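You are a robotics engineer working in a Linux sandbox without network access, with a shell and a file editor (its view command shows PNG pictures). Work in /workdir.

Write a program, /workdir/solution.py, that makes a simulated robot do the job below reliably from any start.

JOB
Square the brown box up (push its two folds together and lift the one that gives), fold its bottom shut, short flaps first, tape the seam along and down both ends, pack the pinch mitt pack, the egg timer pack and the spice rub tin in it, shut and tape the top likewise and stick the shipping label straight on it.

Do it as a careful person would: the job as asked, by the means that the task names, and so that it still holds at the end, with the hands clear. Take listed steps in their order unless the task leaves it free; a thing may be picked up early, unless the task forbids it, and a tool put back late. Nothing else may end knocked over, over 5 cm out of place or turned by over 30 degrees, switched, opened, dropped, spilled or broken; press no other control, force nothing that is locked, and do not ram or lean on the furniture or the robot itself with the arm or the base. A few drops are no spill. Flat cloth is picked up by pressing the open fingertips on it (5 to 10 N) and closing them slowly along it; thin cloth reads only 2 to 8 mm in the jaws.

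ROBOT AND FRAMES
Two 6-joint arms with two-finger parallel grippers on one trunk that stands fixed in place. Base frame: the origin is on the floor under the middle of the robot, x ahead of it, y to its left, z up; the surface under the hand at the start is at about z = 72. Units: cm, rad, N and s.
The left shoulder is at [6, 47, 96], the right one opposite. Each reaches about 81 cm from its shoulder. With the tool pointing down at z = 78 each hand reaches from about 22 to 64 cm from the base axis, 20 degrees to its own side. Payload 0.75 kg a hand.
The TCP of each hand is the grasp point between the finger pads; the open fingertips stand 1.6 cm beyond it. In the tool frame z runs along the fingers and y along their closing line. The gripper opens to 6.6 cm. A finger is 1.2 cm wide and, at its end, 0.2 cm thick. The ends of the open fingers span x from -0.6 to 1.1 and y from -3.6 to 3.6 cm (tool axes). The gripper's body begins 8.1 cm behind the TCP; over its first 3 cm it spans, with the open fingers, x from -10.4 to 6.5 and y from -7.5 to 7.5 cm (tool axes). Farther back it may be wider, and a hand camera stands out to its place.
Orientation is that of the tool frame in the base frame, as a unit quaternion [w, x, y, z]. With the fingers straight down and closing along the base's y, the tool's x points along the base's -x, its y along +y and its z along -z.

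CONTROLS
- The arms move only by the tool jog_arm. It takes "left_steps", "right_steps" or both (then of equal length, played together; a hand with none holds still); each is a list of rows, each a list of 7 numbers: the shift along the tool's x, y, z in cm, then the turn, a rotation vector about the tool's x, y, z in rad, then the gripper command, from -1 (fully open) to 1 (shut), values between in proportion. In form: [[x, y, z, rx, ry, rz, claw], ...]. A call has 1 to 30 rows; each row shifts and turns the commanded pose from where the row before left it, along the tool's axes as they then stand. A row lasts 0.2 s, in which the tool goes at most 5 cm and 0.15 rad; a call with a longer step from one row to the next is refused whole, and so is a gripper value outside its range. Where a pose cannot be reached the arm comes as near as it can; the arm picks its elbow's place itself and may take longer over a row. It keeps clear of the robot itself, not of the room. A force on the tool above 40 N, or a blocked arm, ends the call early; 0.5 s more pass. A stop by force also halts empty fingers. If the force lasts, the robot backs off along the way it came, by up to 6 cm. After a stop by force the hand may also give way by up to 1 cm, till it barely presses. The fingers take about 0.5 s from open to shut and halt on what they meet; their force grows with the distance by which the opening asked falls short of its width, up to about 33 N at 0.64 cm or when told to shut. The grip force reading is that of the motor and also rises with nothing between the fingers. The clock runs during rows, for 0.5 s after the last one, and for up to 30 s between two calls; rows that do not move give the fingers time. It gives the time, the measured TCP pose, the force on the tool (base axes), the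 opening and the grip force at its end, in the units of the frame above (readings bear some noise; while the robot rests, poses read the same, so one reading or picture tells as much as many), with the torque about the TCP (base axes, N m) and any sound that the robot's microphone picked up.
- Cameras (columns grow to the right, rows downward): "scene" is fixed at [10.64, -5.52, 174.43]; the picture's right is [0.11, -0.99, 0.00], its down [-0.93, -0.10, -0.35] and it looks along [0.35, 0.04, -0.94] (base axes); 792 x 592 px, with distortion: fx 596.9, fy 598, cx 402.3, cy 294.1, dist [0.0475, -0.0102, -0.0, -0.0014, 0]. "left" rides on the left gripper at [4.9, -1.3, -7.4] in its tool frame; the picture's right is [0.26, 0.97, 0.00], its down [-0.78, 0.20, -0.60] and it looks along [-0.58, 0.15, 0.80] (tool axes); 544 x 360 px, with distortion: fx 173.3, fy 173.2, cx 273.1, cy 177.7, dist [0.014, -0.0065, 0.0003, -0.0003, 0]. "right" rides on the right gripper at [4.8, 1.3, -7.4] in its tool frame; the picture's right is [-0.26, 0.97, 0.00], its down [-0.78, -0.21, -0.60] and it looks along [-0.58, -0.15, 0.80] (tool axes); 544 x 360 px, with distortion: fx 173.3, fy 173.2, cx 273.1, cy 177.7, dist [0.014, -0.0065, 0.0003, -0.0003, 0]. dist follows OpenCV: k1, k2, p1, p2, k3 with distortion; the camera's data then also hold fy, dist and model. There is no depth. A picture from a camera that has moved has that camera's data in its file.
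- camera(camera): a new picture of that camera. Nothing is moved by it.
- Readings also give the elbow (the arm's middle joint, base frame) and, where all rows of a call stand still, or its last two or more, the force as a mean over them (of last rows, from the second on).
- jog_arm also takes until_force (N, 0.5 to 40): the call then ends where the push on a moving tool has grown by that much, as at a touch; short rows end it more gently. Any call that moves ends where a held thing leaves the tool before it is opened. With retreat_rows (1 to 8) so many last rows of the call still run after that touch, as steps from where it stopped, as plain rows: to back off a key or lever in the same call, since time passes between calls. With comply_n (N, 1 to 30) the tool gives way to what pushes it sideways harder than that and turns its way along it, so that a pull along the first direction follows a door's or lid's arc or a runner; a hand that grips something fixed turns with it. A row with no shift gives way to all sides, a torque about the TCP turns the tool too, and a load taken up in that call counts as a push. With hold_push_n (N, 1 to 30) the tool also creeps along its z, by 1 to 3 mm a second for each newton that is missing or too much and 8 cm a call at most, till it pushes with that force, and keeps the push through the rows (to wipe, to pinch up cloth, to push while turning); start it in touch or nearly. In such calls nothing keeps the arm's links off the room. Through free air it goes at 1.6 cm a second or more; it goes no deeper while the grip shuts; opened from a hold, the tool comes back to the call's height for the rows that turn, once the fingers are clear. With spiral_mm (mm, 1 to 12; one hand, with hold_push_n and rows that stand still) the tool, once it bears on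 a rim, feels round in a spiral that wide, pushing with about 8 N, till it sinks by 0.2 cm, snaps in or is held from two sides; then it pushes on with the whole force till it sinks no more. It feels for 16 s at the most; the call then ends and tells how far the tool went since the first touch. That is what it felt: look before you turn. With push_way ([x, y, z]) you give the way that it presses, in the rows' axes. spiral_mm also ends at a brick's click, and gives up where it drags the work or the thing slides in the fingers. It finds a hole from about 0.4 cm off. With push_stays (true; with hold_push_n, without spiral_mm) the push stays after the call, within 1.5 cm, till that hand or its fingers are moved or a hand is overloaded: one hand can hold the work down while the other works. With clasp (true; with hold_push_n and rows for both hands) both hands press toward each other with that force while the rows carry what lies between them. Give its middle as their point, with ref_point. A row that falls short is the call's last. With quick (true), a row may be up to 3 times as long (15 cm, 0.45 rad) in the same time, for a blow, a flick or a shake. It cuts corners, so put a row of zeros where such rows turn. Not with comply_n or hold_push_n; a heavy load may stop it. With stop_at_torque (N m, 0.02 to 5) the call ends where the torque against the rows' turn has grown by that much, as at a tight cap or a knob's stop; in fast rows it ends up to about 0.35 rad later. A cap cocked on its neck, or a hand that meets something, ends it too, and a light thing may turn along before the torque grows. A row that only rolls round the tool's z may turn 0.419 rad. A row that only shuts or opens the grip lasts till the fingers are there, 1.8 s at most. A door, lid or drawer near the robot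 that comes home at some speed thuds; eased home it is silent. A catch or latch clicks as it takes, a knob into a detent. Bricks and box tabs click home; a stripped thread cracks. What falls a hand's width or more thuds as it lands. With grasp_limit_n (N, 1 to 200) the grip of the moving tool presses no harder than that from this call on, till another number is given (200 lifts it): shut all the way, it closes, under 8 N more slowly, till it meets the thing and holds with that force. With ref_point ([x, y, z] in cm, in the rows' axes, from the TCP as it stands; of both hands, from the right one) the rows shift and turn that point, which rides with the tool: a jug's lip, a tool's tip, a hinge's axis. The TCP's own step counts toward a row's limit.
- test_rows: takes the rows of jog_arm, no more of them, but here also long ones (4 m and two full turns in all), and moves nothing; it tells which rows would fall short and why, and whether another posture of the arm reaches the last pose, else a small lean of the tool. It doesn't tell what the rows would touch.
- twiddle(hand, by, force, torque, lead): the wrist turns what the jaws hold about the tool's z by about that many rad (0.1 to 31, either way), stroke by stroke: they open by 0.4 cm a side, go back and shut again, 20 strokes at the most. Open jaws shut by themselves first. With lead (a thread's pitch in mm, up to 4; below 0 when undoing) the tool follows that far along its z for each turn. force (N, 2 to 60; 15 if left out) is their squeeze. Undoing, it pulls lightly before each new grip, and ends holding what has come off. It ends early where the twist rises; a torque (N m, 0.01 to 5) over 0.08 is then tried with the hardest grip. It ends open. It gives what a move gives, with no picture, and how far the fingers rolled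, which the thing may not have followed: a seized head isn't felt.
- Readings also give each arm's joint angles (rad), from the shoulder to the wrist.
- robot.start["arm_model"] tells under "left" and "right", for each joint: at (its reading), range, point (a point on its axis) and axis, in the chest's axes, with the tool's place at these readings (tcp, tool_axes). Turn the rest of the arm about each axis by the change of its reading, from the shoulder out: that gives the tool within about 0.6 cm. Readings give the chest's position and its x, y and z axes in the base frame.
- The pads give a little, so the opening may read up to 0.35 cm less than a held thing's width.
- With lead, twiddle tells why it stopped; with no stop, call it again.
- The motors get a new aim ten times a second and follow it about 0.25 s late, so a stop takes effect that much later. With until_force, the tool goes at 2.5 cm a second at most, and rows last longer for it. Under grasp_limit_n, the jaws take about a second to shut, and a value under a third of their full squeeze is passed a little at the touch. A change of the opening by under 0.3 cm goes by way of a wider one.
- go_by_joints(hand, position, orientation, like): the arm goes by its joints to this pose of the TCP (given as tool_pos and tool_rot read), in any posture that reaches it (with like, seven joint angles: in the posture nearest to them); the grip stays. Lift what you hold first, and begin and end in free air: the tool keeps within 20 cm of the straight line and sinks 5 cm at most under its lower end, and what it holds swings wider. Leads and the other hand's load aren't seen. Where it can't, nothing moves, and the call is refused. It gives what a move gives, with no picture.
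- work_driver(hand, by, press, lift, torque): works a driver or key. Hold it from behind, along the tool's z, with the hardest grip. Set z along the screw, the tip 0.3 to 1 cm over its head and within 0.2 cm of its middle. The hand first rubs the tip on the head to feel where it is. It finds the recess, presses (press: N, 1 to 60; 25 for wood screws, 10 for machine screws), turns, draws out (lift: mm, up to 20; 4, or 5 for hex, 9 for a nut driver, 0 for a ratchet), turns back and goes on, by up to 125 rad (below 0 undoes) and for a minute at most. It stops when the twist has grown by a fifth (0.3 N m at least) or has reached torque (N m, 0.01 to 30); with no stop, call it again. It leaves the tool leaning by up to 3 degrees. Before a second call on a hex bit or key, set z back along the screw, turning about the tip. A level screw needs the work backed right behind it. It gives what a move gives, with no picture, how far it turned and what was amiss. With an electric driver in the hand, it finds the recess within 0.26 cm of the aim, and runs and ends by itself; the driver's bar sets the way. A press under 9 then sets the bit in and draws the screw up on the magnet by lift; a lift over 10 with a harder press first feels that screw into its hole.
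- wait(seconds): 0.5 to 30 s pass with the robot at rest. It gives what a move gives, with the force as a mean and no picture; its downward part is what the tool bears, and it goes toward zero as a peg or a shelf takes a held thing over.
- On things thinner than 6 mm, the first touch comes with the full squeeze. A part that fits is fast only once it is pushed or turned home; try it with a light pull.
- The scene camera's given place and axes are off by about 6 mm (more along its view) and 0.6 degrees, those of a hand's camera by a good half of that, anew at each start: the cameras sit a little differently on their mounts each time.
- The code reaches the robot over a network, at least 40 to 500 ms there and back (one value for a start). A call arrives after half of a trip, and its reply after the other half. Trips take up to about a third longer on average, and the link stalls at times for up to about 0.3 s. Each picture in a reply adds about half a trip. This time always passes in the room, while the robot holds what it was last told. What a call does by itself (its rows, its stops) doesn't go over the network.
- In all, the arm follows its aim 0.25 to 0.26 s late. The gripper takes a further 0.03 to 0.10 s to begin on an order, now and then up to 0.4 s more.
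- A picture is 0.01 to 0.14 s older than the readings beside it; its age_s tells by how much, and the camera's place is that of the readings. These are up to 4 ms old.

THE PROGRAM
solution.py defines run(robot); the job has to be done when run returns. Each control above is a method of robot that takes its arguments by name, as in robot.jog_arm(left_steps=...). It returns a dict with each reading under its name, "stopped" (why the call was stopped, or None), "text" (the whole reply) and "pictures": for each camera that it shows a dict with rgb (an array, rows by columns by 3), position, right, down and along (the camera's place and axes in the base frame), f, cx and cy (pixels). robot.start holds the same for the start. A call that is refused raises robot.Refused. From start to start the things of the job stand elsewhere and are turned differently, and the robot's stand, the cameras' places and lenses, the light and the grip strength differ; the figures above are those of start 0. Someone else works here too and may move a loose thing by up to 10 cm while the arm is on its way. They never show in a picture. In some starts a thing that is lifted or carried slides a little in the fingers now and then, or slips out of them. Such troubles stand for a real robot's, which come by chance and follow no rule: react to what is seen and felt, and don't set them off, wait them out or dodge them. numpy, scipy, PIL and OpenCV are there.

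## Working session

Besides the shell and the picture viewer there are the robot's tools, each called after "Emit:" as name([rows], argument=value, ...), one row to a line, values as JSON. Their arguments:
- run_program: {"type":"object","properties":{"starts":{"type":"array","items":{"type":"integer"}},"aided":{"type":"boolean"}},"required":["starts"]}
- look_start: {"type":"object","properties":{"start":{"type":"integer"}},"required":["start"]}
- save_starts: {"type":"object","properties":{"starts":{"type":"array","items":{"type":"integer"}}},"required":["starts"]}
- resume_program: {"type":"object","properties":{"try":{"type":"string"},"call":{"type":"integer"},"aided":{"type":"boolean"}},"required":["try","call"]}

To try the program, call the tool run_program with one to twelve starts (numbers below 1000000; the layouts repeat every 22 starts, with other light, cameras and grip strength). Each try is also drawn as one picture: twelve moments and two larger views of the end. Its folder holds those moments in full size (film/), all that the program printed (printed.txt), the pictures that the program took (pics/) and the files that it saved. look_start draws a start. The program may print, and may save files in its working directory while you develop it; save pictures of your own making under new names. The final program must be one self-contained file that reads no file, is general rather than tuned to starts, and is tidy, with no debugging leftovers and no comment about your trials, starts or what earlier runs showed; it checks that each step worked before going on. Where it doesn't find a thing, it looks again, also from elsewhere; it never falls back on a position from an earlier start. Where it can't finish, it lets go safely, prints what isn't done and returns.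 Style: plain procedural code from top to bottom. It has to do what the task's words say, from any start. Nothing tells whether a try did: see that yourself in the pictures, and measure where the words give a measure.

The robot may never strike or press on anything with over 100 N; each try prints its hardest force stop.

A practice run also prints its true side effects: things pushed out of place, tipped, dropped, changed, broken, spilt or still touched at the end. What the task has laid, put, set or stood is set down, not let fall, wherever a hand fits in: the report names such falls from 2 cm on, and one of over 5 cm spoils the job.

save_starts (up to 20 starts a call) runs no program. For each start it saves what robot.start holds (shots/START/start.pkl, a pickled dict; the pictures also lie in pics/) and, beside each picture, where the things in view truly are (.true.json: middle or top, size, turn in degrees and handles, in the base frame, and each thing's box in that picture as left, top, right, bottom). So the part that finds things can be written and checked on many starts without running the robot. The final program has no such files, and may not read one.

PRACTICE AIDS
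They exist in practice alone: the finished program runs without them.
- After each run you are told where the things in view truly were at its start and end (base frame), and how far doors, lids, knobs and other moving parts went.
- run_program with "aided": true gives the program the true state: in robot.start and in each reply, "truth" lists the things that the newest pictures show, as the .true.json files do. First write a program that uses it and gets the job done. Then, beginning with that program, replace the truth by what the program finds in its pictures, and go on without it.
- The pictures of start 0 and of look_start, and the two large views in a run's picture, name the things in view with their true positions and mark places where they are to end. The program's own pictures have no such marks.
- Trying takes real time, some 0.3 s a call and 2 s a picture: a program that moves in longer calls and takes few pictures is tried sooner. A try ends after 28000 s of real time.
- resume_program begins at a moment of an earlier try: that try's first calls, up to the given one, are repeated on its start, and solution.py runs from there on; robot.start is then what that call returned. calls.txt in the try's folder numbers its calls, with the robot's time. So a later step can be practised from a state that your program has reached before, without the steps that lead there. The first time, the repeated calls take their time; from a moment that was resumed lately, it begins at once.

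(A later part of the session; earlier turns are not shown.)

```bash
cd /workdir && cat src/25_plan.py src/55_box.py src/60_gun.py
```

```text
# ---------------------------------------------------------------- keeping clear of things

def hand_points(hand, opening):
    """Points on the outside of the gripper, in tool axes."""
    half = opening / 2
    one_side = [(-0.4, half, 1.6), (0.9, half, 1.6), (-1.3, half + 1.1, -2), (2.0, half + 1.1, -2),
                (-2.3, half + 2.2, -5.5), (3.3, half + 2.2, -5.5), (-2.3, half, -5.5), (3.3, half, -5.5),
                (-2, 7.5, -8.1), (2, 7.5, -8.1), (-2, 7.5, -11), (2, 7.5, -11), (-2, 3.7, -8.1), (2, 3.7, -8.1),
                (4.5, 3, -10.5), (-10.4, 2.2, -11.8), (-8.5, 2.2, -10), (-6, 2.2, -12), (-7.5, 2.2, -15.5),
                (3, 3, -15), (-3, 3, -15), (3, 3.5, -21), (-3, 3.5, -21)]
    lens = [(x, SIDE[hand] * y, z) for x, y, z in ((6.5, 1.3, -8), (5, 1.3, -6.9), (5.5, 2.6, -8), (5.5, 0, -8))]
    return np.vstack([one_side, V(*one_side) * V(1, -1, 1), lens])


def arm_cloud(hand, q, opening=None):
    """Points on the gripper, on what it holds and under the forearm."""
    elbow, wrist = arm_points(hand, q)[:2]
    p, R = true_pose(hand, q)
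    points = hand_points(hand, S['grip'][hand] if opening is None else opening)
    points = np.vstack([points, S['held'].get(hand, np.zeros((0, 3)))])
    return np.vstack([points @ R.T + p, [elbow + (wrist - elbow) * t - 3.5 * UP for t in (0.3, 0.55, 0.8)]])


def block(middle, size, R=np.eye(3)):
    return V(*middle), R, V(*size) / 2


def clearance(points, blocks):
    """The least distance of any point from any block; below zero where one is inside."""
    least = np.inf
    for middle, R, half in blocks:
        d = np.abs((points - middle) @ R) - half
        least = min(least, (np.linalg.norm(np.maximum(d, 0), axis=1) + np.minimum(d.max(1), 0)).min())
    return least


def room(without=()):
    return [one for name, blocks in S['room'].items() if name not in without for one in blocks]


def other_arm(hand):
    """Blocks around the other hand and its forearm."""
    other = HANDS[hand == 'left']
    elbow, wrist, p, R = arm_points(other, S['aim'][other])
    blocks = [block(p + R @ V(0.3, 0, -3), (5, S['grip'][other] + 4, 9), R), block(p + R @ V(1.5, 0, -9.5), (9, 15, 4), R),
              block(p + R @ V(-3.5, 0, -13), (14, 6, 6), R), block(p + R @ V(0, 0, -19), (7, 7, 8), R),
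              block((elbow + wrist) / 2, (7, 7, 30), frame(wrist - elbow, np.cross(UP, wrist - elbow)))]
    if other in S['held']:
        low, high = S['held'][other].min(0), S['held'][other].max(0)
        blocks.append(block(p + R @ (low + high) / 2, high - low, R))
    return blocks


def path_clearance(hand, path, blocks):
    return clearance(np.vstack([arm_cloud(hand, q) for q in path]), blocks)


def pointing(hand, p, target, roll=0.0):
    """Joint angles that put the tool at p, pointing at a target, with this angle of the last joint."""
    z = unit(target - p)
    for q in sorted(postures(hand, p, frame(z, V(0.3, 1, 0.1))), key=lambda q: abs(q[3])):
        q[5] = roll
        if allowed(q, 0.1):
            return q
    return None


def raised(hand, q, by):
    p, R = true_pose(hand, q)
    back = unit((shoulder(hand) - p) * V(1, 1, 0))
    for draw in (0, 0.5, 1):
        up = joints_for(hand, (p + (UP + draw * back) * by, R), q)
        if allowed(up):
            return up
    return q


def ease(hand, way, blocks=(), opening=None):
    """How easily an arm follows a list of tool poses (below 0: not at all), and from which joint angles."""
    rows = [way[0]] + straight({hand: way[0]}, {hand: way}, 3.0, 0.12)[hand]
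    best = (-np.inf, None)
    for q in joints_for(hand, way[0]):
        path = follow(hand, rows, q)
        if path is not None:
            path = np.array(path)
            spare = np.minimum(path - Q_LOW, Q_HIGH - path).min(0)
            score = min(1, np.abs(path[:, 4]).min() / 0.45, spare.min() / 0.2, (path[:, 2].min() - CRANK) / 0.4)
            if blocks:
                score = min(score, clearance(np.vstack([arm_cloud(hand, q, opening) for q in path]), blocks) / 2)
            best = max(best, (score - 0.02 * np.abs(path[:, 3]).mean(), q), key=lambda entry: entry[0])
    return best


def choose(hand, way_for, options, without=(), opening=None):
    """The option whose way the arm follows best, earlier ones preferred, and the joint angles to begin from."""
    best, blocks = (0, None, None), room(without)
    for option in options:
        score, q = ease(hand, way_for(option), blocks, opening)
        if score > best[0] + (0.05 if best[2] is not None else 0):
            best = score, option, q
        if score > 0.9:
            break
    note('   choose', hand, best[:2])
    if best[2] is None:
        raise Trouble('the %s hand has no way to do the next step' % hand)
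    return best[1:]


def travel(hand, goal, opening=None, without=(), margin=2.5):
    """Takes a hand through free air to a tool pose or to joint angles, by the joints and clear of things."""
    if opening is not None:
        S['grip'][hand] = opening
    start, blocks = S['aim'][hand], room(without) + other_arm(hand)
    goals = joints_for(hand, goal) if isinstance(goal, tuple) else [goal]
    if not goals:
        raise Trouble('a place is out of the %s hand\'s reach' % hand)
    end = min(goals, key=lambda q: np.abs(q - start).sum() + abs(q[3]))
    need = min(margin, path_clearance(hand, [start], blocks) - 0.3, path_clearance(hand, [end], blocks) - 0.3)
    routes = [[]] + [[raised(hand, start, by), raised(hand, end, by)] for by in (5, 10, 18)]
    for x, y, z in ((32, 22, 106), (30, 36, 108)):
        p = V(x, -y * SIDE[hand], z)
        via = pointing(hand, p, p - UP, (start[5] + end[5]) / 2)
        routes += [[via], [raised(hand, start, 10), via, raised(hand, end, 10)]]
    best = (-np.inf, None)
    for route in routes:
        stops = [start] + route + [end]
        path = [q for a, b in zip(stops, stops[1:]) for q in joint_line(hand, a, b)]
        best = max(best, (path_clearance(hand, path, blocks), path), key=lambda entry: entry[0])
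        if best[0] >= need:
            break
    if best[0] < min(need, 0.5) - 0.7:
        raise Trouble('the %s hand finds no free way' % hand)
    if run_joints(hand, best[1]) and run_joints(hand, joint_line(hand, S['aim'][hand], end)):
        raise Trouble('the %s hand was stopped on its way' % hand)


def park(hand):
    p = V(30, -34 * SIDE[hand], 104)
    travel(hand, pointing(hand, p, p - UP))




# ---------------------------------------------------------------- turning the box and creasing its flaps

LONG, WIDE, HIGH, FLAP = 12.4, 8.4, 5.05, 8.2  # half the outer length, width and wall height; a flap's length


def box_axes(place):
    """The box's middle on the table, its long axis (to the right) and its cross axis (away from the robot)."""
    along = rz(place[2])[:, 0]
    return V(place[0], place[1], TABLE), along, np.cross(UP, along)


def both(way):
    """The arguments of move for a function that gives each hand's way."""
    return {hand: way(hand) for hand in HANDS}


def wall_grasp(hand, style, point, heading, swing, out):
    """An open hand with one fingertip so far out from a point and the other, which keeps the wall square, a little more."""
    lean, offset, side = style
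    along = rz(heading)[:, 0]
    outward = along * SIDE[hand]
    radial = UP * cosd(swing + offset) + np.cross(UP, along) * sind(swing + offset)
    spread = np.cross(radial, along)
    R = turn(np.cross(spread, outward), 3) @ frame(-outward * cosd(lean) - radial * sind(lean), side * SIDE[hand] * spread)
    return at_tip(point + outward * out, R, -3.4 * side * SIDE[hand])


def quarter_turn(place, goal, half, start, end, near, low=0.0):
    """Clasps the box from both sides, lets it swing near side up as it rises, and sets it down at goal.

    The clasped walls are half from its middle. start and end tell how far it reaches below the middle before
    and after; the fingertips are that much nearer and lower than the middle, so that it hangs straight under them.
    """
    def stop(angle, lift, out):
        at = place + (goal - place) * angle / 90
        middle, _, across = box_axes(at)
        height = (start - low) * cosd(angle) + (end + near) * sind(angle)
        point = middle - across * np.interp(angle, (0, 90), (near, low)) + UP * (height + lift)
        return point, at[2], angle - 45, half + 0.4 + out

    top = np.hypot(start - low, end + near) - end - near + 1.5
    stops = [stop(0, 0, 2), stop(0, 0, -1.3)] + [stop(angle, 1.5, -1.3) for angle in range(10, 61, 10)]
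    stops += [stop(75, top + 0.3, -1.3), stop(90, top, -1.3), stop(90, -0.2, -1.3), stop(90, -0.2, 2.5)]
    styles = [(lean, offset, side) for lean in (40, 48, 32, 24) for offset in (0, -12, 12) for side in (1, -1)]
    ways = {}
    for hand in HANDS:
        def way(style):
            return [wall_grasp(hand, style, *stop) for stop in stops]
        style, q = choose(hand, way, styles, ['box'], 6.6)
        travel(hand, q, 6.6)
        ways[hand] = way(style)
    settle(*HANDS)
    for i, j, step in ((1, 2, 0.6), (2, 5, 1), (5, 8, 1), (8, 10, 1), (10, 11, 0.6), (11, 12, 0.6)):
        move(**both(lambda hand: ways[hand][i:j]), step=step, twist=0.1)
        show('turn'); state('turn%d' % j)


def slide_box(stops, rim):
    """Pinches a long flap with the right hand and slides the box from the first of these places through the others."""
    def pinch(at, side, height=0.0):
        middle, _, across = box_axes(at)
        return middle - across * 8.2 + UP * (rim + FLAP - 1.6 + height), frame(-UP, side * across)

    places = [a + (b - a) * k / 8 for a, b in zip(stops, stops[1:]) for k in range(1, 9)]

    def way(side):
        return [pinch(stops[0], side, 5), pinch(stops[0], side)] + [pinch(at, side) for at in places] + [pinch(stops[-1], side, 5)]

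    side, q = choose('right', way, (1, -1), ['box'], 5.0)
    travel('right', q, 5.0)
    settle('right')
    move(right=way(side)[1], step=1.2)
    set_grip('right', 0)
    move(right=way(side)[2:-1], step=1.0, twist=0.08)
    set_grip('right', 4.0)
    move(right=way(side)[-1], step=1.5)


def fold(place, rim, short):
    """Folds the short or the long pair of flaps, one with each hand, and holds them till the creases have set.

    The short flaps are bent well past shut, so that they stay down; the long ones come back to half shut.
    On these the fingertips slide toward the hinges as they push, which presses the box on the table.
    """
    middle, along, across = box_axes(place)
    opening = 2.0 if short else 3.0
    angles = (0, 15, 30, 45, 60, 90, 120, 155) if short else (0, 6, 12, 18, 24, 30, 37, 45, 55, 65, 77, 91)

    def pushing(hand, side, angle, off=0.0):
        outward = (along if short else -across) * SIDE[hand]
        flap, face = UP * cosd(angle) - outward * sind(angle), outward * cosd(angle) + UP * sind(angle)
        radius = 4.2 if short else np.interp(angle, (0, 12, 45, 90), (7.2, 6.5, 5.5, 5.8))
        R = frame(leaning(-outward, np.interp(angle, (0, 150), (50, 15)) if short else 45), np.cross(outward, UP) * side)
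        hinge = middle + (outward * 12 + UP * (rim - 0.6) if short else outward * 8 + UP * (rim - 0.2))
        return at_tip(hinge + flap * radius + face * (0.75 + off), R)

    def way(hand, side):
        return [shifted(pushing(hand, side, 0, 3), UP * 4), pushing(hand, side, 0, 2)] + [pushing(hand, side, a) for a in angles]

    sides = {}
    for hand in HANDS:
        sides[hand], q = choose(hand, lambda side: way(hand, side), (1, -1), ['box'], opening)
        travel(hand, q, opening)
    move(**both(lambda hand: way(hand, sides[hand])[1]), step=1.5)
    settle(*HANDS)
    for last, angle in zip(angles[:1] + angles, angles):
        move(**both(lambda hand: [pushing(hand, sides[hand], a) for a in np.linspace(last, angle, 4)[1:]]), step=0.6)
        if angle in (24, 45, 65, 90, angles[-1]): show('fold%d' % angle); state('')
        bear_up(*HANDS, reach=0 if short else np.interp(angle, (37, 55, 75), (3.3, 1.0, 0)))
    relax(*HANDS)
    S['robot'].wait(seconds=30)
    back = (135, 115, 95, 75) if short else (75, 55, 40)
    move(**both(lambda hand: [pushing(hand, sides[hand], angle) for angle in back] + [pushing(hand, sides[hand], back[-1], 11 if short else 5)]), step=1.5)
# ---------------------------------------------------------------- the tape gun
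# Its axes: u from the handle to the head, v to the left and w up, as it lies on the table.

ROLLER, ROLL = V(14.15, -5.05, 0), V(3.6, 0.8, 0)
GUN_TO_TOOL = frame(-UP, V(0, 1, 0))
SHALLOW, DEEP = at_tip(V(-4.5, -1.7, -2.45), GUN_TO_TOOL)[0], V(-5.2, -1.7, -3.9)  # the TCP in the two grips


def gun_points():
    angles = np.linspace(0, 2 * np.pi, 16, endpoint=False)
    ring = np.stack([np.cos(angles), np.sin(angles), 0 * angles], 1)
    return np.vstack([ROLLER + 1.2 * ring + V(0, 0, w) for w in (-2.9, 2.6)] + [ROLL + 5.5 * ring + V(0, 0, w) for w in (-2.5, 2.5)]
                     + [[(u, v, w) for v in (-2.8, -0.6) for u, w in ((-3.5, -2.9), (-15.3, -1.5), (-15.3, 1.5))]])


GUN = gun_points()


def gun_tool(roller, G):
    """The tool pose that puts the held gun's roller at a point, with the gun's axes G."""
    return roller + G @ (S['gun grip'] - ROLLER), G @ GUN_TO_TOOL


def carry_gun(grip):
    S['gun grip'] = grip
    S['held']['right'] = (GUN - grip) @ GUN_TO_TOOL
    S['weight']['right'] = (V(3, -0.5, 0) - grip) @ GUN_TO_TOOL, UP * 4.0


def upright(heading, lean):
    """The gun's axes when it stands on its roller and leans toward a level heading (rad), the way it is drawn."""
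    way = rz(heading)[:, 0]
    u, w = -UP * cosd(lean) - way * sind(lean), np.cross(UP, way)
    return np.column_stack([u, np.cross(w, u), w])


def roll_over(place, grip):
    """Tool poses that roll the gun up from its side, its head resting on the table, and then lift it upright."""
    G0, way = rz(place[2]), []
    p = V(place[0], place[1], TABLE) + G0 @ ((grip + V(0, 0.2, 0)) * V(1, 1, 0))
    solid = np.vstack([GUN - grip, (hand_points('right', 1.5) + V(0, 0, 0.45)) @ GUN_TO_TOOL.T])
    for angle in range(0, 91, 10):
        G = G0 @ turn((1, 0, 0), angle) @ turn((0, 0, 1), -np.interp(angle, (45, 90), (0, 20)))
        way.append((p - UP * (solid @ G.T)[:, 2].min() - G0[:, 1] * 3 * angle / 90, G @ GUN_TO_TOOL))
    return way + [(way[-1][0] + UP * 17 + G0[:, 0] * 6, upright(place[2] + np.pi, 20) @ GUN_TO_TOOL)]


def take_gun(place):
    way = roll_over(place, SHALLOW)
    travel('right', ease('right', [shifted(way[0], UP * 7)] + way)[1], 5.0)
    move(right=shifted(way[0], UP * 3), step=1.5)
    settle('right')
    move(right=way[0], step=1)
    settle('right')
    set_grip('right', 0)
    del S['room']['gun']
    move(right=way[1:-1], step=1, twist=0.08)
    carry_gun(SHALLOW)
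    move(right=[way[-1], shifted(way[-1], V(-2, 8, 8))], step=1.5, twist=0.1)


def deepen_grip():
    """The left hand holds the gun while the right takes it deeper in its fingers, where it cannot twist."""
    G, roller = upright(np.pi, 10), V(36, -10, 99)
    travel('right', gun_tool(roller, G))
    settle('right')
    grasp = roller + G @ (V(-11.8, -1.7, 0) - ROLLER), frame(G[:, 2], -G[:, 1])
    travel('left', shifted(grasp, -G[:, 2] * 8), 5.0)
    move(left=grasp, step=1.5)
    settle('left')
    set_grip('left', 0)
    show('both')
    del S['weight']['right']
    S['gun grip'] = DEEP
    set_grip('right', 3.6)
    move(right=gun_tool(roller, G), step=1)
    settle('right')
    set_grip('right', 0)
    carry_gun(DEEP)
    set_grip('left', 5)
    move(left=shifted(grasp, -G[:, 2] * 12), step=2)


def lay_gun(place):
    way = roll_over(place, S['gun grip'])[::-1]
    above = shifted(way[0], V(-2, 8, 8))
    travel('right', ease('right', [above] + way)[1])
    move(right=[way[0], shifted(way[1], UP * 0.5)], step=1.5, twist=0.1)
    move(right=[shifted(tool, UP * 0.3) for tool in way[2:-1]] + way[-1:], step=1, twist=0.08)
    show('laid', ['right'])
    del S['weight']['right'], S['held']['right']
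    set_grip('right', 2.6)
    set_grip('right', 5)
    move(right=shifted(way[-1], UP * 9), step=1.5)
    note_gun(place)


def note_gun(place):
    S['room']['gun'] = [block((place[0], place[1], TABLE + 2.9), (31, 13, 5.8), rz(place[2]))]


# ---------------------------------------------------------------- taping

def hold_flaps(place, top):
    """Presses both long flaps shut with the open left hand astride the near part of their seam."""
    middle, along, across = box_axes(place)

    def astride(style, height):
        back = -along * cosd(style[0]) + across * sind(style[0])
        return at_tip(middle - along * 6 + UP * (top + height), frame(leaning(-back, 50), np.cross(UP, back) * style[1]))

    style, q = choose('left', lambda style: [astride(style, 8), astride(style, 0)],
                      [(angle, side) for angle in (25, 35, 45) for side in (-1, 1)], ['box'], 6.6)
    travel('left', q, 6.6)
    settle('left')
    move(left=astride(style, 2.5), step=0.7)
    move(left=pressing('left', astride(style, 0), middle - along * 6 + UP * top, -UP * 14), step=0.5)
    return style[1]


def pin_box(place, top, side):
    """Moves the left hand from the seam to the left flap, where it presses the box on the table."""
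    middle, along, across = box_axes(place)
    point, R = middle + across * 5.8 + UP * top, frame(leaning(-across, 50), -along * side)
    up = shifted(aim('left'), UP * 4)
    move(left=[up, shifted(up, across * 7), at_tip(point + UP * 3, R)], grips={'left': 3.0}, step=2)
    settle('left')
    move(left=pressing('left', at_tip(point, R), point, -UP * 15), step=0.6)


def tape(place, top):
    """Draws the tape up the far end, along the seam and down the near end, and cuts it there."""
    middle, along, across = box_axes(place)

    def roller_at(near, height, lean, toward=0.0, upward=0.0):
        point = middle - along * near + UP * (top + height)
        return pressing('right', gun_tool(point, upright(place[2] + np.pi, lean)), point, -along * toward + UP * upward)

    def draw(*stops, step=0.5, rest=1):
        r = move(right=[roller_at(*stop) for stop in stops], step=step, twist=0.06, rest=rest)
        p, R = pose('right'); roller = p + R @ GUN_TO_TOOL @ (ROLLER - S['gun grip']) - middle
        note(str(stops[-1]), r or '', '[%d] roller a %.2f z %.2f y %.2f' % (H['n'], -roller @ along, roller[2] - top, roller @ across), 'F', force('right').round(), 'T', V(*S['reading']['right_wrist_torque']), gap('right'))
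        return -roller @ along, roller[2] - top

    draw((-18, 9, 5), step=2)
    side = hold_flaps(place, top)
    draw((-16, -4.5, 5), step=1)
    settle('right')
    checkpoint('ready')
    draw((-13.6, -4.5, 5), (-13.6, -4.5, 5, 6), rest=2)
    lag = -0.8 - draw((-13.6, -0.8, 5, 6, 2))[1]
    draw((-13.4, 0.2 + lag, 5, 5, 2), (-12.9, 1.0 + lag, 8, 4, 2), (-12.3, 1.6 + lag, 12, 1.5, 2), (-11.5, 1.6 + lag, 15, 0.5))
    draw((-11.5, 1.2, 15, 0.5, -11), (-2, 1.2, 15, 0.5, -11))
    pin_box(place, top, side)
    draw((10.5, 1.2, 25, 0.5, -11), (11.5, 1.2, 30, 0.5, -7))
    draw((12.8, 0.7, 40, 0, -3), (13.6, -0.5, 50))
    draw((13.6, -1, 50, -6), (13.6, -5.5, 50, -6, -1))
    draw((13.6, -5.5, 34, -3))
    draw((17, -5, 30), (18, 5, 20), step=1)
    move(left=shifted(aim('left'), across * 8 + UP * 10), step=2)
```

```bash
cd /workdir && cat src/30_see.py src/40_flat.py src/45_survey.py && cat dev/harness.py dev/mk.sh dev/L dev/load.py dev/e33.py
```

```text
# ---------------------------------------------------------------- cameras

FINGER_PARTS = (((0.1, 0, 1.7), (1.5, 0.3, 1.7), (3.0, 0, -4.3), (2.9, 1.6, -4.3), (-1.4, 0, -5.5), (-0.5, 0, -6.6)),
                ((3.6, 0, -5.0), (3.3, 2.2, -4.5), (3.4, 2.4, -6.0), (3.0, 0, -6.7), (-0.5, 0, -6.7), (2.8, 2.0, -6.9)))


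def project(cam, points):
    d = np.asarray(points, float) - cam['position']
    z = np.maximum(d @ cam['along'], 0.05)
    x, y = np.clip(d @ cam['right'] / z, -6, 6), np.clip(d @ cam['down'] / z, -6, 6)
    k1, k2, p1, p2 = cam['dist'][:4]
    r2 = np.minimum(x * x + y * y, 3.8)
    radial = 1 + k1 * r2 + k2 * r2 * r2
    return np.stack([cam['cx'] + cam['f'] * (x * radial + 2 * p1 * x * y + p2 * (r2 + 2 * x * x)),
                     cam['cy'] + cam['fy'] * (y * radial + p1 * (r2 + 2 * y * y) + 2 * p2 * x * y)], -1)


def rays(cam, pixels):
    K = np.array([[cam['f'], 0, cam['cx']], [0, cam['fy'], cam['cy']], [0, 0, 1.0]])
    flat = cv2.undistortPoints(np.asarray(pixels, float).reshape(-1, 1, 2), K, V(*cam['dist'])).reshape(-1, 2)
    return flat[:, :1] * cam['right'] + flat[:, 1:] * cam['down'] + cam['along']


def on_plane(cam, pixels, point, normal=UP):
    d = rays(cam, pixels)
    return cam['position'] + d * ((point - cam['position']) @ normal / (d @ normal))[:, None]


def sample(image, pixels):
    pixels = np.asarray(pixels, np.float32)
    if pixels.ndim == 2:
        return sample(image, pixels[None])[0]
    return cv2.remap(image, pixels[..., 0], pixels[..., 1], cv2.INTER_LINEAR)


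def nudged(cam, by):
    """The camera shifted by by[:3] and turned by by[3:] about its pivot (for a hand, the TCP)."""
    R = rot(by[3:6])
    return dict(cam, position=cam['pivot'] + by[:3] + R @ (cam['position'] - cam['pivot']),
                right=R @ cam['right'], down=R @ cam['down'], along=R @ cam['along'])


def hand_error(hand, q, error):
    """The shift and turn from a hand camera's given pose to its real one."""
    (p0, R0), (p, R) = forward(hand, q), true_pose(hand, q, error)
    return np.r_[p + R @ error[12:15] - p0, rotvec(R @ rot(error[15:18]) @ R0.T)]


def prepared(name, picture):
    """A picture with its colour planes, what the fingers leave free of it, and its corrected camera."""
    cam = {key: picture[key] for key in ('rgb', 'position', 'right', 'down', 'along', 'f', 'fy', 'cx', 'cy', 'dist')}
    cam['soft'] = cv2.GaussianBlur(picture['rgb'].astype(np.float32), (0, 0), 0.7)
    cam['hsv'] = cv2.cvtColor(cam['soft'] / 255, cv2.COLOR_RGB2HSV)
    free = np.ones(cam['rgb'].shape[:2], np.uint8)
    if name == 'scene':
        cam['pivot'], correction = cam['position'], S.get('scene error', np.zeros(6))
    else:
        p, R = read_pose(name)
        for side in (-1, 1):
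            for part in FINGER_PARTS:
                corners = (V(*part) + V(0, gap(name) / 2, 0)) * V(1, side, 1) @ R.T + p
                cv2.fillConvexPoly(free, cv2.convexHull(project(cam, corners).astype(np.int32)), 0)
        cam.update(pivot=p, joints=joints(name))
        correction = hand_error(name, cam['joints'], S['error'][name])
    cam['free'] = cv2.erode(free, np.ones((7, 7), np.uint8), borderValue=0).astype(np.float32)
    return dict(nudged(cam, correction), name=name, given=cam, pivot=cam['pivot'] + correction[:3])


def look(name):
    return prepared(name, S['robot'].camera(camera=name)['pictures'][name])


def coloured(cam, hue, saturation, value):
    """The mask of pixels within these ranges; the hue's may pass through 0 degrees."""
    h, s, v = np.moveaxis(cam['hsv'], -1, 0)
    return (((h - hue[0]) % 360 <= (hue[1] - hue[0]) % 360) & (s >= saturation[0]) & (s <= saturation[1])
            & (v >= value[0]) & (v <= value[1])).astype(np.float32)


def card_mask(cam, darkest=0.35):
    return coloured(cam, (22, 50), (0.22, 0.62), (darkest, 1))


def uncovered(cam):
    """The mask of pixels that show no dark part of the robot."""
    dark = ((cam['hsv'][..., 1] < 0.25) & (cam['hsv'][..., 2] < 0.42)).astype(np.uint8)
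    dark = cv2.dilate(cv2.morphologyEx(dark, cv2.MORPH_OPEN, np.ones((7, 7), np.uint8)), np.ones((5, 5), np.uint8))
    return cam['free'] * (1 - dark)


def edge_points(edges, spacing=0.6):
    """Points along edges (start, end, outward direction), with each one's tangent and outward direction."""
    rows = []
    for a, b, outward in edges:
        a, b = V(*a), V(*b)
        n = max(2, int(np.linalg.norm(b - a) / spacing))
        rows += [(a + (b - a) * t, unit(b - a), V(*outward)) for t in (np.arange(n) + 0.5) / n]
    return np.array(rows).transpose(1, 0, 2)


def find_edges(cam, points, tangents, outward, reach, inside, free):
    """Beside each projected point, the nearest strong edge that has the right colour on its inner side."""
    centre = project(cam, points)
    along = project(cam, points + 0.1 * tangents) - centre
    normal = np.stack([along[:, 1], -along[:, 0]], 1) / (np.linalg.norm(along, axis=1)[:, None] + 1e-9)
    normal *= np.sign(((project(cam, points + 0.1 * outward) - centre) * normal).sum(1) + 1e-9)[:, None]
    offsets = np.linspace(-reach, reach, int(min(8 * reach, 80)) + 1)
    line = centre[:, None] + offsets[None, :, None] * normal[:, None]
    step = 0.7 * normal[:, None]
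    strength = np.linalg.norm(sample(cam['soft'], line + step) - sample(cam['soft'], line - step), axis=2)
    score = np.minimum(strength, 54 + 0.1 * strength) * np.exp(-0.5 * (offsets / reach) ** 2)
    score *= sample(inside, line - 2.5 * normal[:, None]) * sample(free, line)
    best = score.argmax(1)
    return line[np.arange(len(best)), best], normal, score.max(1) > 12, sample(free, centre) > 0.5


def fit_edges(cams, shape, start, spread, inside, reaches, slack=(0.25, 0.006)):
    """Fits a shape's numbers, and a small error of each camera, to the edges in the pictures.

    shape(numbers) gives edge points, tangents and outward directions, and a function that tells which of
    them a camera can see. Returns the numbers, the cameras' errors, the count and the share of the
    visible points that lie on an edge, and the information matrix.
    """
    n = len(start)
    x0 = np.r_[start, np.zeros(6 * len(cams))]
    weight = 1 / np.r_[spread, np.tile(np.repeat(slack, 3), len(cams))]
    masks, x = [(inside(cam), uncovered(cam)) for cam in cams], x0.copy()

    def posed(x):
        return [nudged(cam, x[n + 6 * i:n + 6 * i + 6]) for i, cam in enumerate(cams)]

    for reach in reaches:
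        points, tangents, outward, seen_by = shape(x[:n])
        found, visible = [], 0
        for cam, mask in zip(posed(x), masks):
            target, normal, good, free = find_edges(cam, points, tangents, outward, reach, *mask)
            seen = seen_by(cam) & ((points - cam['position']) @ cam['along'] > 2)
            found.append((good & seen, target[good & seen], normal[good & seen]))
            visible += (seen & free).sum()

        def misses(x):
            points = shape(x[:n])[0]
            return np.concatenate([((project(cam, points[use]) - target) * normal).sum(1)
                                   for cam, (use, target, normal) in zip(posed(x), found)])

        scale = max(0.5, reach / 4)
        miss = misses(x)
        J = np.column_stack([(misses(x + 1e-4 * e) - miss) / 1e-4 for e in np.eye(len(x))])
        dx = np.zeros(len(x))
        for _ in range(8):
            w = 1 / (1 + ((miss + J @ dx) / scale) ** 2) / (2 * scale) ** 2
            information = J.T @ (J * w[:, None]) + np.diag(weight ** 2)
            dx = -np.linalg.solve(information, J.T @ (w * miss) + weight ** 2 * (x - x0))
        x = x + dx
    hits = int((np.abs(misses(x)) < 1.0).sum())
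    return x[:n], x[n:].reshape(-1, 6), hits, hits / max(visible, 1), information


# ---------------------------------------------------------------- the flat box, and measuring the arms against it

def flat_edges():
    """The edges of the flat box's upper layer: x from the lower long wall's middle toward the right fold."""
    edges = []
    for s in (1, -1):
        for a, b, outward in (((-11.6, 12.8), (3.6, 12.8), (0, 1)), ((4.4, 13.15), (27.6, 13.15), (0, 1)),
                              ((-11.7, 5.5), (-11.7, 12.6), (-1, 0)), ((27.7, 5.5), (27.7, 13), (1, 0)),
                              ((3.72, 5.5), (3.72, 12.6), (1, 0)), ((4.28, 5.5), (4.28, 12.6), (-1, 0))):
            ends = [(x, y * s, np.interp(x, (-12, 4), (0.78, 1.3))) for x, y in (a, b)]
            edges.append((*ends, (outward[0], outward[1] * s, 0)))
    return edge_points(edges)


FLAT = flat_edges()


def flat_shape(place):
    points, tangents, outward = FLAT @ rz(place[2]).T
    return points + V(place[0], place[1], TABLE), tangents, outward, lambda cam: np.ones(len(points), bool)


def search_flat(cam):
    """The place (x, y, heading) where a card-coloured rectangle of the flat box's size shows best."""
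    colour, free = card_mask(cam, 0.45), uncovered(cam)
    vote = np.where(free > 0, 2 * colour - 1, 0).astype(np.float32)
    kernel = np.full((32, 46), -1.0, np.float32)
    kernel[3:-3, 3:-3] = 0.5
    u, v = np.meshgrid(np.arange(-55, 56.0), np.arange(-45, 46.0))
    best = (-np.inf, None)
    for heading in np.radians(np.arange(-135, -44, 3)):
        grid = np.stack([u, v, 0 * u], -1) @ rz(heading).T + V(40, -20, TABLE + 1)
        score = cv2.matchTemplate(sample(vote, project(cam, grid)), kernel, cv2.TM_CCORR)
        i, j = np.unravel_index(score.argmax(), score.shape)
        middle = (grid[i + 15, j + 22] + grid[i + 16, j + 23]) / 2 - 8 * rz(heading)[:, 0]
        best = max(best, (score[i, j], (middle[0], middle[1], heading)), key=lambda entry: entry[0])
    return V(*best[1])


def camera_against_flat(cam, place):
    """How a camera's given pose has to be shifted and turned to see the flat box at this place."""
    hand, best = cam['name'] != 'scene', None
    for reaches in ((8, 5, 3, 2, 2), (18, 12, 8, 5, 3, 2, 2), (32, 24, 16, 10, 6, 3, 2, 2)):
        _, errors, hits, share, information = fit_edges([cam], lambda _: flat_shape(place), [], [], card_mask,
                                                        reaches, (1.5, 0.06) if hand else (1.5, 0.015))
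        if best is None or hits > best[0]:
            best = hits, share, nudged(cam, errors[0]), information
        if share > 0.85:
            break
    hits, share, real, information = best
    if hits < 70 or share < 0.6:
        return None
    given = cam['given']
    R = sum(np.outer(real[k], given[k]) for k in ('right', 'down', 'along'))
    shift = real['position'] - given['pivot'] - R @ (given['position'] - given['pivot'])
    floor = np.diag(np.repeat((0.15, 0.004) if hand else (0.03, 0.0005), 3) ** 2)
    weight = np.linalg.cholesky(np.linalg.inv(np.linalg.inv(information) + floor)).T
    return dict(name=cam['name'], joints=given.get('joints'), pivot=given['pivot'], place=place,
                shift=shift, turn=R, weight=weight)


ERROR_SPREAD = np.r_[np.radians([0.8, 0.8, 1.2, 2.5, 0.8, 1.8]), [0.6] * 3, [0.018] * 3, [0.2] * 3, [0.005] * 3]


def calibrate(views, place):
    """Finds the box's place and the errors of both arms and the scene camera that agree with all views."""
    spread = np.r_[[20, 20, 1], ERROR_SPREAD, ERROR_SPREAD, [0.5] * 3, [0.008] * 3]
    start = np.r_[place, np.zeros(42)]

    def misses(x):
        out = [(x - start) / spread]
        for view in views:
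            R = rz(x[2] - view['place'][2])
            pivot = R @ (view['pivot'] + view['shift'] - V(*view['place'][:2], 0)) + V(x[0], x[1], 0)
            if view['name'] == 'scene':
                model = x[39:]
            else:
                model = hand_error(view['name'], view['joints'], x[3:21] if view['name'] == 'left' else x[21:39])
            miss = view['weight'] @ np.r_[pivot - view['pivot'] - model[:3], rotvec(R @ view['turn']) - model[3:]]
            out.append(miss / (1 + miss @ miss / 40) ** 0.25)
        return np.concatenate(out)

    guess = np.r_[place, S['error']['left'], S['error']['right'], S.get('scene error', np.zeros(6))]
    x = least_squares(misses, guess, x_scale=spread, max_nfev=12).x
    S['error'], S['scene error'] = {'left': x[3:21], 'right': x[21:39]}, x[39:]
    return x[:3]


VIEWS = {'right': (((-4, -6, 24), 0.3), ((0, -22, 18), 0.0), ((-2, -18, 18), 1.6), ((-13, -6, 20), 1.7),
                   ((-2, 6, 22), 0.2), ((-4, -2, 22), -1.4)),
         'left': (((-6, 18, 24), 0.3), ((2, 26, 17), 0.0), ((0, 24, 18), 1.6), ((-12, 20, 20), 1.5),
                  ((-10, 14, 18), -1.4), ((2, 28, 26), -1.2))}


def survey():
    """Finds the flat box and looks at it from several postures of each arm, which tells the arms' errors."""
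    scene = prepared('scene', S['robot'].start['pictures']['scene'])
    place = fit_edges([scene], flat_shape, search_flat(scene), (3, 3, 0.1), card_mask, (12, 8, 5, 3, 2))[0]
    views = [view for view in [camera_against_flat(scene, place)] if view]
    S['pictures'] = [scene]
    for hand in HANDS:
        park(HANDS[hand == 'left'])
        for offset, roll in VIEWS[hand]:
            middle = V(place[0], place[1], TABLE) + 8 * rz(place[2])[:, 0]
            p = middle + offset
            p[0] = np.clip(p[0], 28, 44)
            for _ in range(8):
                q = pointing(hand, p, middle, roll)
                if q is not None and q[2] > 0.6:
                    break
                p = p + 3 * unit((shoulder(hand) - p) * V(0.3, 1, 0))
            travel(hand, q)
            S['pictures'].append(look(hand))
            view = camera_against_flat(S['pictures'][-1], place)
            if view:
                views.append(view)
                place = calibrate(views, place)
    S['flat'] = place
    return views


# ======== development harness ========
import pickle, sys, traceback, time
np.set_printoptions(precision=2, suppress=True, linewidth=170)
LOG = open('log.txt', 'w'); H = dict(n=0, pic=0, truth={})
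def note(*a): print(*a, file=LOG); LOG.flush()
class Proxy:
    def __init__(s, r): s.r = r; s.start = r.start; s.Refused = r.Refused
    def __getattr__(s, k):
        def f(**a):
            r = getattr(s.r, k)(**a); H['n'] += 1
            if r.get('truth'): H['truth'] = {t['name']: t for t in r['truth']}
            if k == 'camera':
                H['pic'] = H['n']; H['last'] = r['pictures'][a['camera']]
                pickle.dump((H['last'], H['truth'], {x: y for x, y in S['reading'].items() if x not in ('pictures', 'text')}, S['error'], S.get('scene error')), open('%03d_%s.pkl' % (H['n'], a['camera']), 'wb'))
                cv2.imwrite('%03d_%s.png' % (H['n'], a['camera']), H['last']['rgb'][:, :, ::-1])
            else:
                x = [l for l in r['text'].split('\n') if not l.startswith(('clock', 'left_', 'right_', 'chest', 'left joints', 'right joints', 'truth', 'stops so'))]
                if x: note('   call', H['n'], [l[:200] for l in x])
            return r
        return f
def show(tag='', hands=HANDS):
    for h in hands:
        p, R = pose(h); a = aim(h)
        note('%s [%d] %s tip' % (tag, H['n'], h[0]), tip(h), 'lag', p - a[0], np.round(np.degrees(rotvec(R @ a[1].T))), 'F', np.round(force(h)), 'T', V(*S['reading'][h + '_wrist_torque']), 'gap', gap(h), S['reading'][h + '_grip_force'])
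def state(tag, *cams):
    T = {}
    for c in cams or ('scene',):
        S['robot'].camera(camera=c); T.update(H['truth'])
    o = ' '.join('%s:%.0f' % (''.join(w[0] for w in n.split()[2:]), t['now']) for n, t in sorted(T.items()) if 'now' in t)
    b = T.get('brown box'); note('# %s [%d] t%.0f' % (tag, H['n'], S['reading']['clock']), o, '|', b and (b['centre'], b['yaw'], b['tilt']))
    H['T'] = T
    return T
def checkpoint(name):
    d = {k: v for k, v in S.items() if k not in ('robot', 'reading', 'pictures')}
    pickle.dump((H['n'], d), open('cp_%s.pkl' % name, 'wb')); note('CHECKPOINT', name, H['n']); print('CP', name, H['n'])
def run(robot):
    begin(Proxy(robot))
    H['truth'] = {t['name']: t for t in robot.start.get('truth') or []}
    if RESUME:
        H['n'], d = pickle.load(open(RESUME, 'rb')); S.update(d); H['n'] = CALL or H['n']
    try:
        experiment()
    except Exception:
        note(traceback.format_exc()); print(traceback.format_exc()[-600:])
def true_box(T=None):
    T = T or H['T']
    def pairs():
        g = lambda n: V(*T['brown box ' + n]['centre']) if 'brown box ' + n in T else None
        l, r, b, f = g('left wall'), g('right wall'), g('back wall'), V(*T['brown box']['centre']) if 'brown box' in T else None
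        if l is not None and r is not None: return (l + r) / 2, np.arctan2(*(r - l)[1::-1])
        if b is not None and f is not None: return (b + f) / 2, np.radians(T['brown box']['yaw'])
    if pairs() is None:
        for c in ('left', 'right'):
            S['robot'].camera(camera=c); T.update(H['truth'])
    c, a = pairs(); note('   true box', c, np.degrees(a).round(1))
    return V(c[0], c[1], a)
_play = play; H['data'] = []
def play(paths, rest=1, **options):
    r = _play(paths, rest, **options)
    if not r:
        for h in paths:
            q = joints(h); H['data'].append((h, nearest_posture(h, *S['sent'][h], q), q, V(*S['reading'][h + '_ft_force']), V(*S['reading'][h + '_wrist_torque'])))
        pickle.dump(H['data'], open('data.pkl', 'wb'))
    return r
#!/bin/bash
# mk.sh experiment.py [checkpoint.pkl]
cd /workdir; cat src/*.py dev/harness.py $1 > solution.py
if [ -n "$2" ]; then echo "RESUME = '/workdir/$2'" >> solution.py; else echo "RESUME = None" >> solution.py; fi
echo "CALL = ${3:-0}" >> solution.py
python3 -m py_compile solution.py
#!/bin/bash
cd /workdir; R=$(ls -d runs/* | tail -1); echo $R; cut -c1-${1:-170} $R/log.txt
import glob,pickle,json,sys,time
for f in sorted(glob.glob('/workdir/src/*.py')): exec(compile(open(f).read(),f,'exec'))
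np.set_printoptions(precision=2, suppress=True, linewidth=170)
def TT(st):
    T={}
    for s in (st,(st+22)%44):
        if s>39: continue
        for c in ('left','right','scene'):
            for t in json.load(open(f'/workdir/shots/{s}/pics/000_{c}.true.json'))['things']: T.setdefault(t['name'],t)
    return T
class FakeRobot: pass
def fake(st):
    r=FakeRobot(); r.start=pickle.load(open(f'/workdir/shots/{st}/start.pkl','rb')); S.clear(); begin(r); return r
def shot(path):
    pic,T,rd,err,se=pickle.load(open(path,'rb')); S.update(reading=rd,error=err)
    if se is not None: S['scene error']=se
    return prepared(path.split('_')[-1][:-4],pic),T
def rectify(cam,origin,a,b,ar,br,k=30):
    u,v=np.meshgrid(np.arange(ar[0],ar[1],1/k),np.arange(br[1],br[0],-1/k))
    im=cv2.remap(cam['rgb'],*[np.ascontiguousarray(x) for x in np.moveaxis(project(cam,origin+u[...,None]*a+v[...,None]*b).astype(np.float32),-1,0)],cv2.INTER_CUBIC)[:,:,::-1].copy()
    for x in range(int(np.ceil(ar[0])),int(ar[1])+1):
        for y in range(int(np.ceil(br[0])),int(br[1])+1):
            cv2.circle(im,(int((x-ar[0])*k),int((br[1]-y)*k)),2 if x%5==0 and y%5==0 else 1,(255,255,0) if x%5==0 or y%5==0 else (0,200,0),-1)
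        if x%5==0: cv2.putText(im,str(x),(int((x-ar[0])*k),12),0,0.45,(255,0,0))
    for y in range(int(np.ceil(br[0])),int(br[1])+1):
        if y%5==0: cv2.putText(im,str(y),(0,int((br[1]-y)*k)),0,0.45,(255,0,0))
    return im
def boxblock(place, size=(24.8, 16.8, 18.5), off=0): S['room']['box'] = [block(V(*place[:2], 72 + size[2] / 2) + off * rz(place[2])[:, 0], size, rz(place[2]))]
def experiment():
    place = V(37.6, -11.8, np.radians(-4)); gun = V(42.2, -50.3, np.radians(-7)); boxblock(place)
    S['room']['tray'] = [block((41.4, 23.9, 74.2), (17, 29, 4.4), rz(np.radians(43)))]
    move(left=shifted(aim('left'), V(0, 8, 10)), step=2); park('left'); lay_gun(gun); checkpoint('laid')
    goal = V(41, -16, 0); q = V(0, 0, -np.pi / 2)
    quarter_turn(place + q, goal + q, WIDE, HIGH + FLAP + 0.1, LONG, 8, 1.35); checkpoint('end')
    boxblock(goal, (18.6, 16.8, 24.8), -4)
    quarter_turn(goal + q, V(38, -20, 0) + q, WIDE, LONG, HIGH + 0.4, 3.5); checkpoint('up')
```

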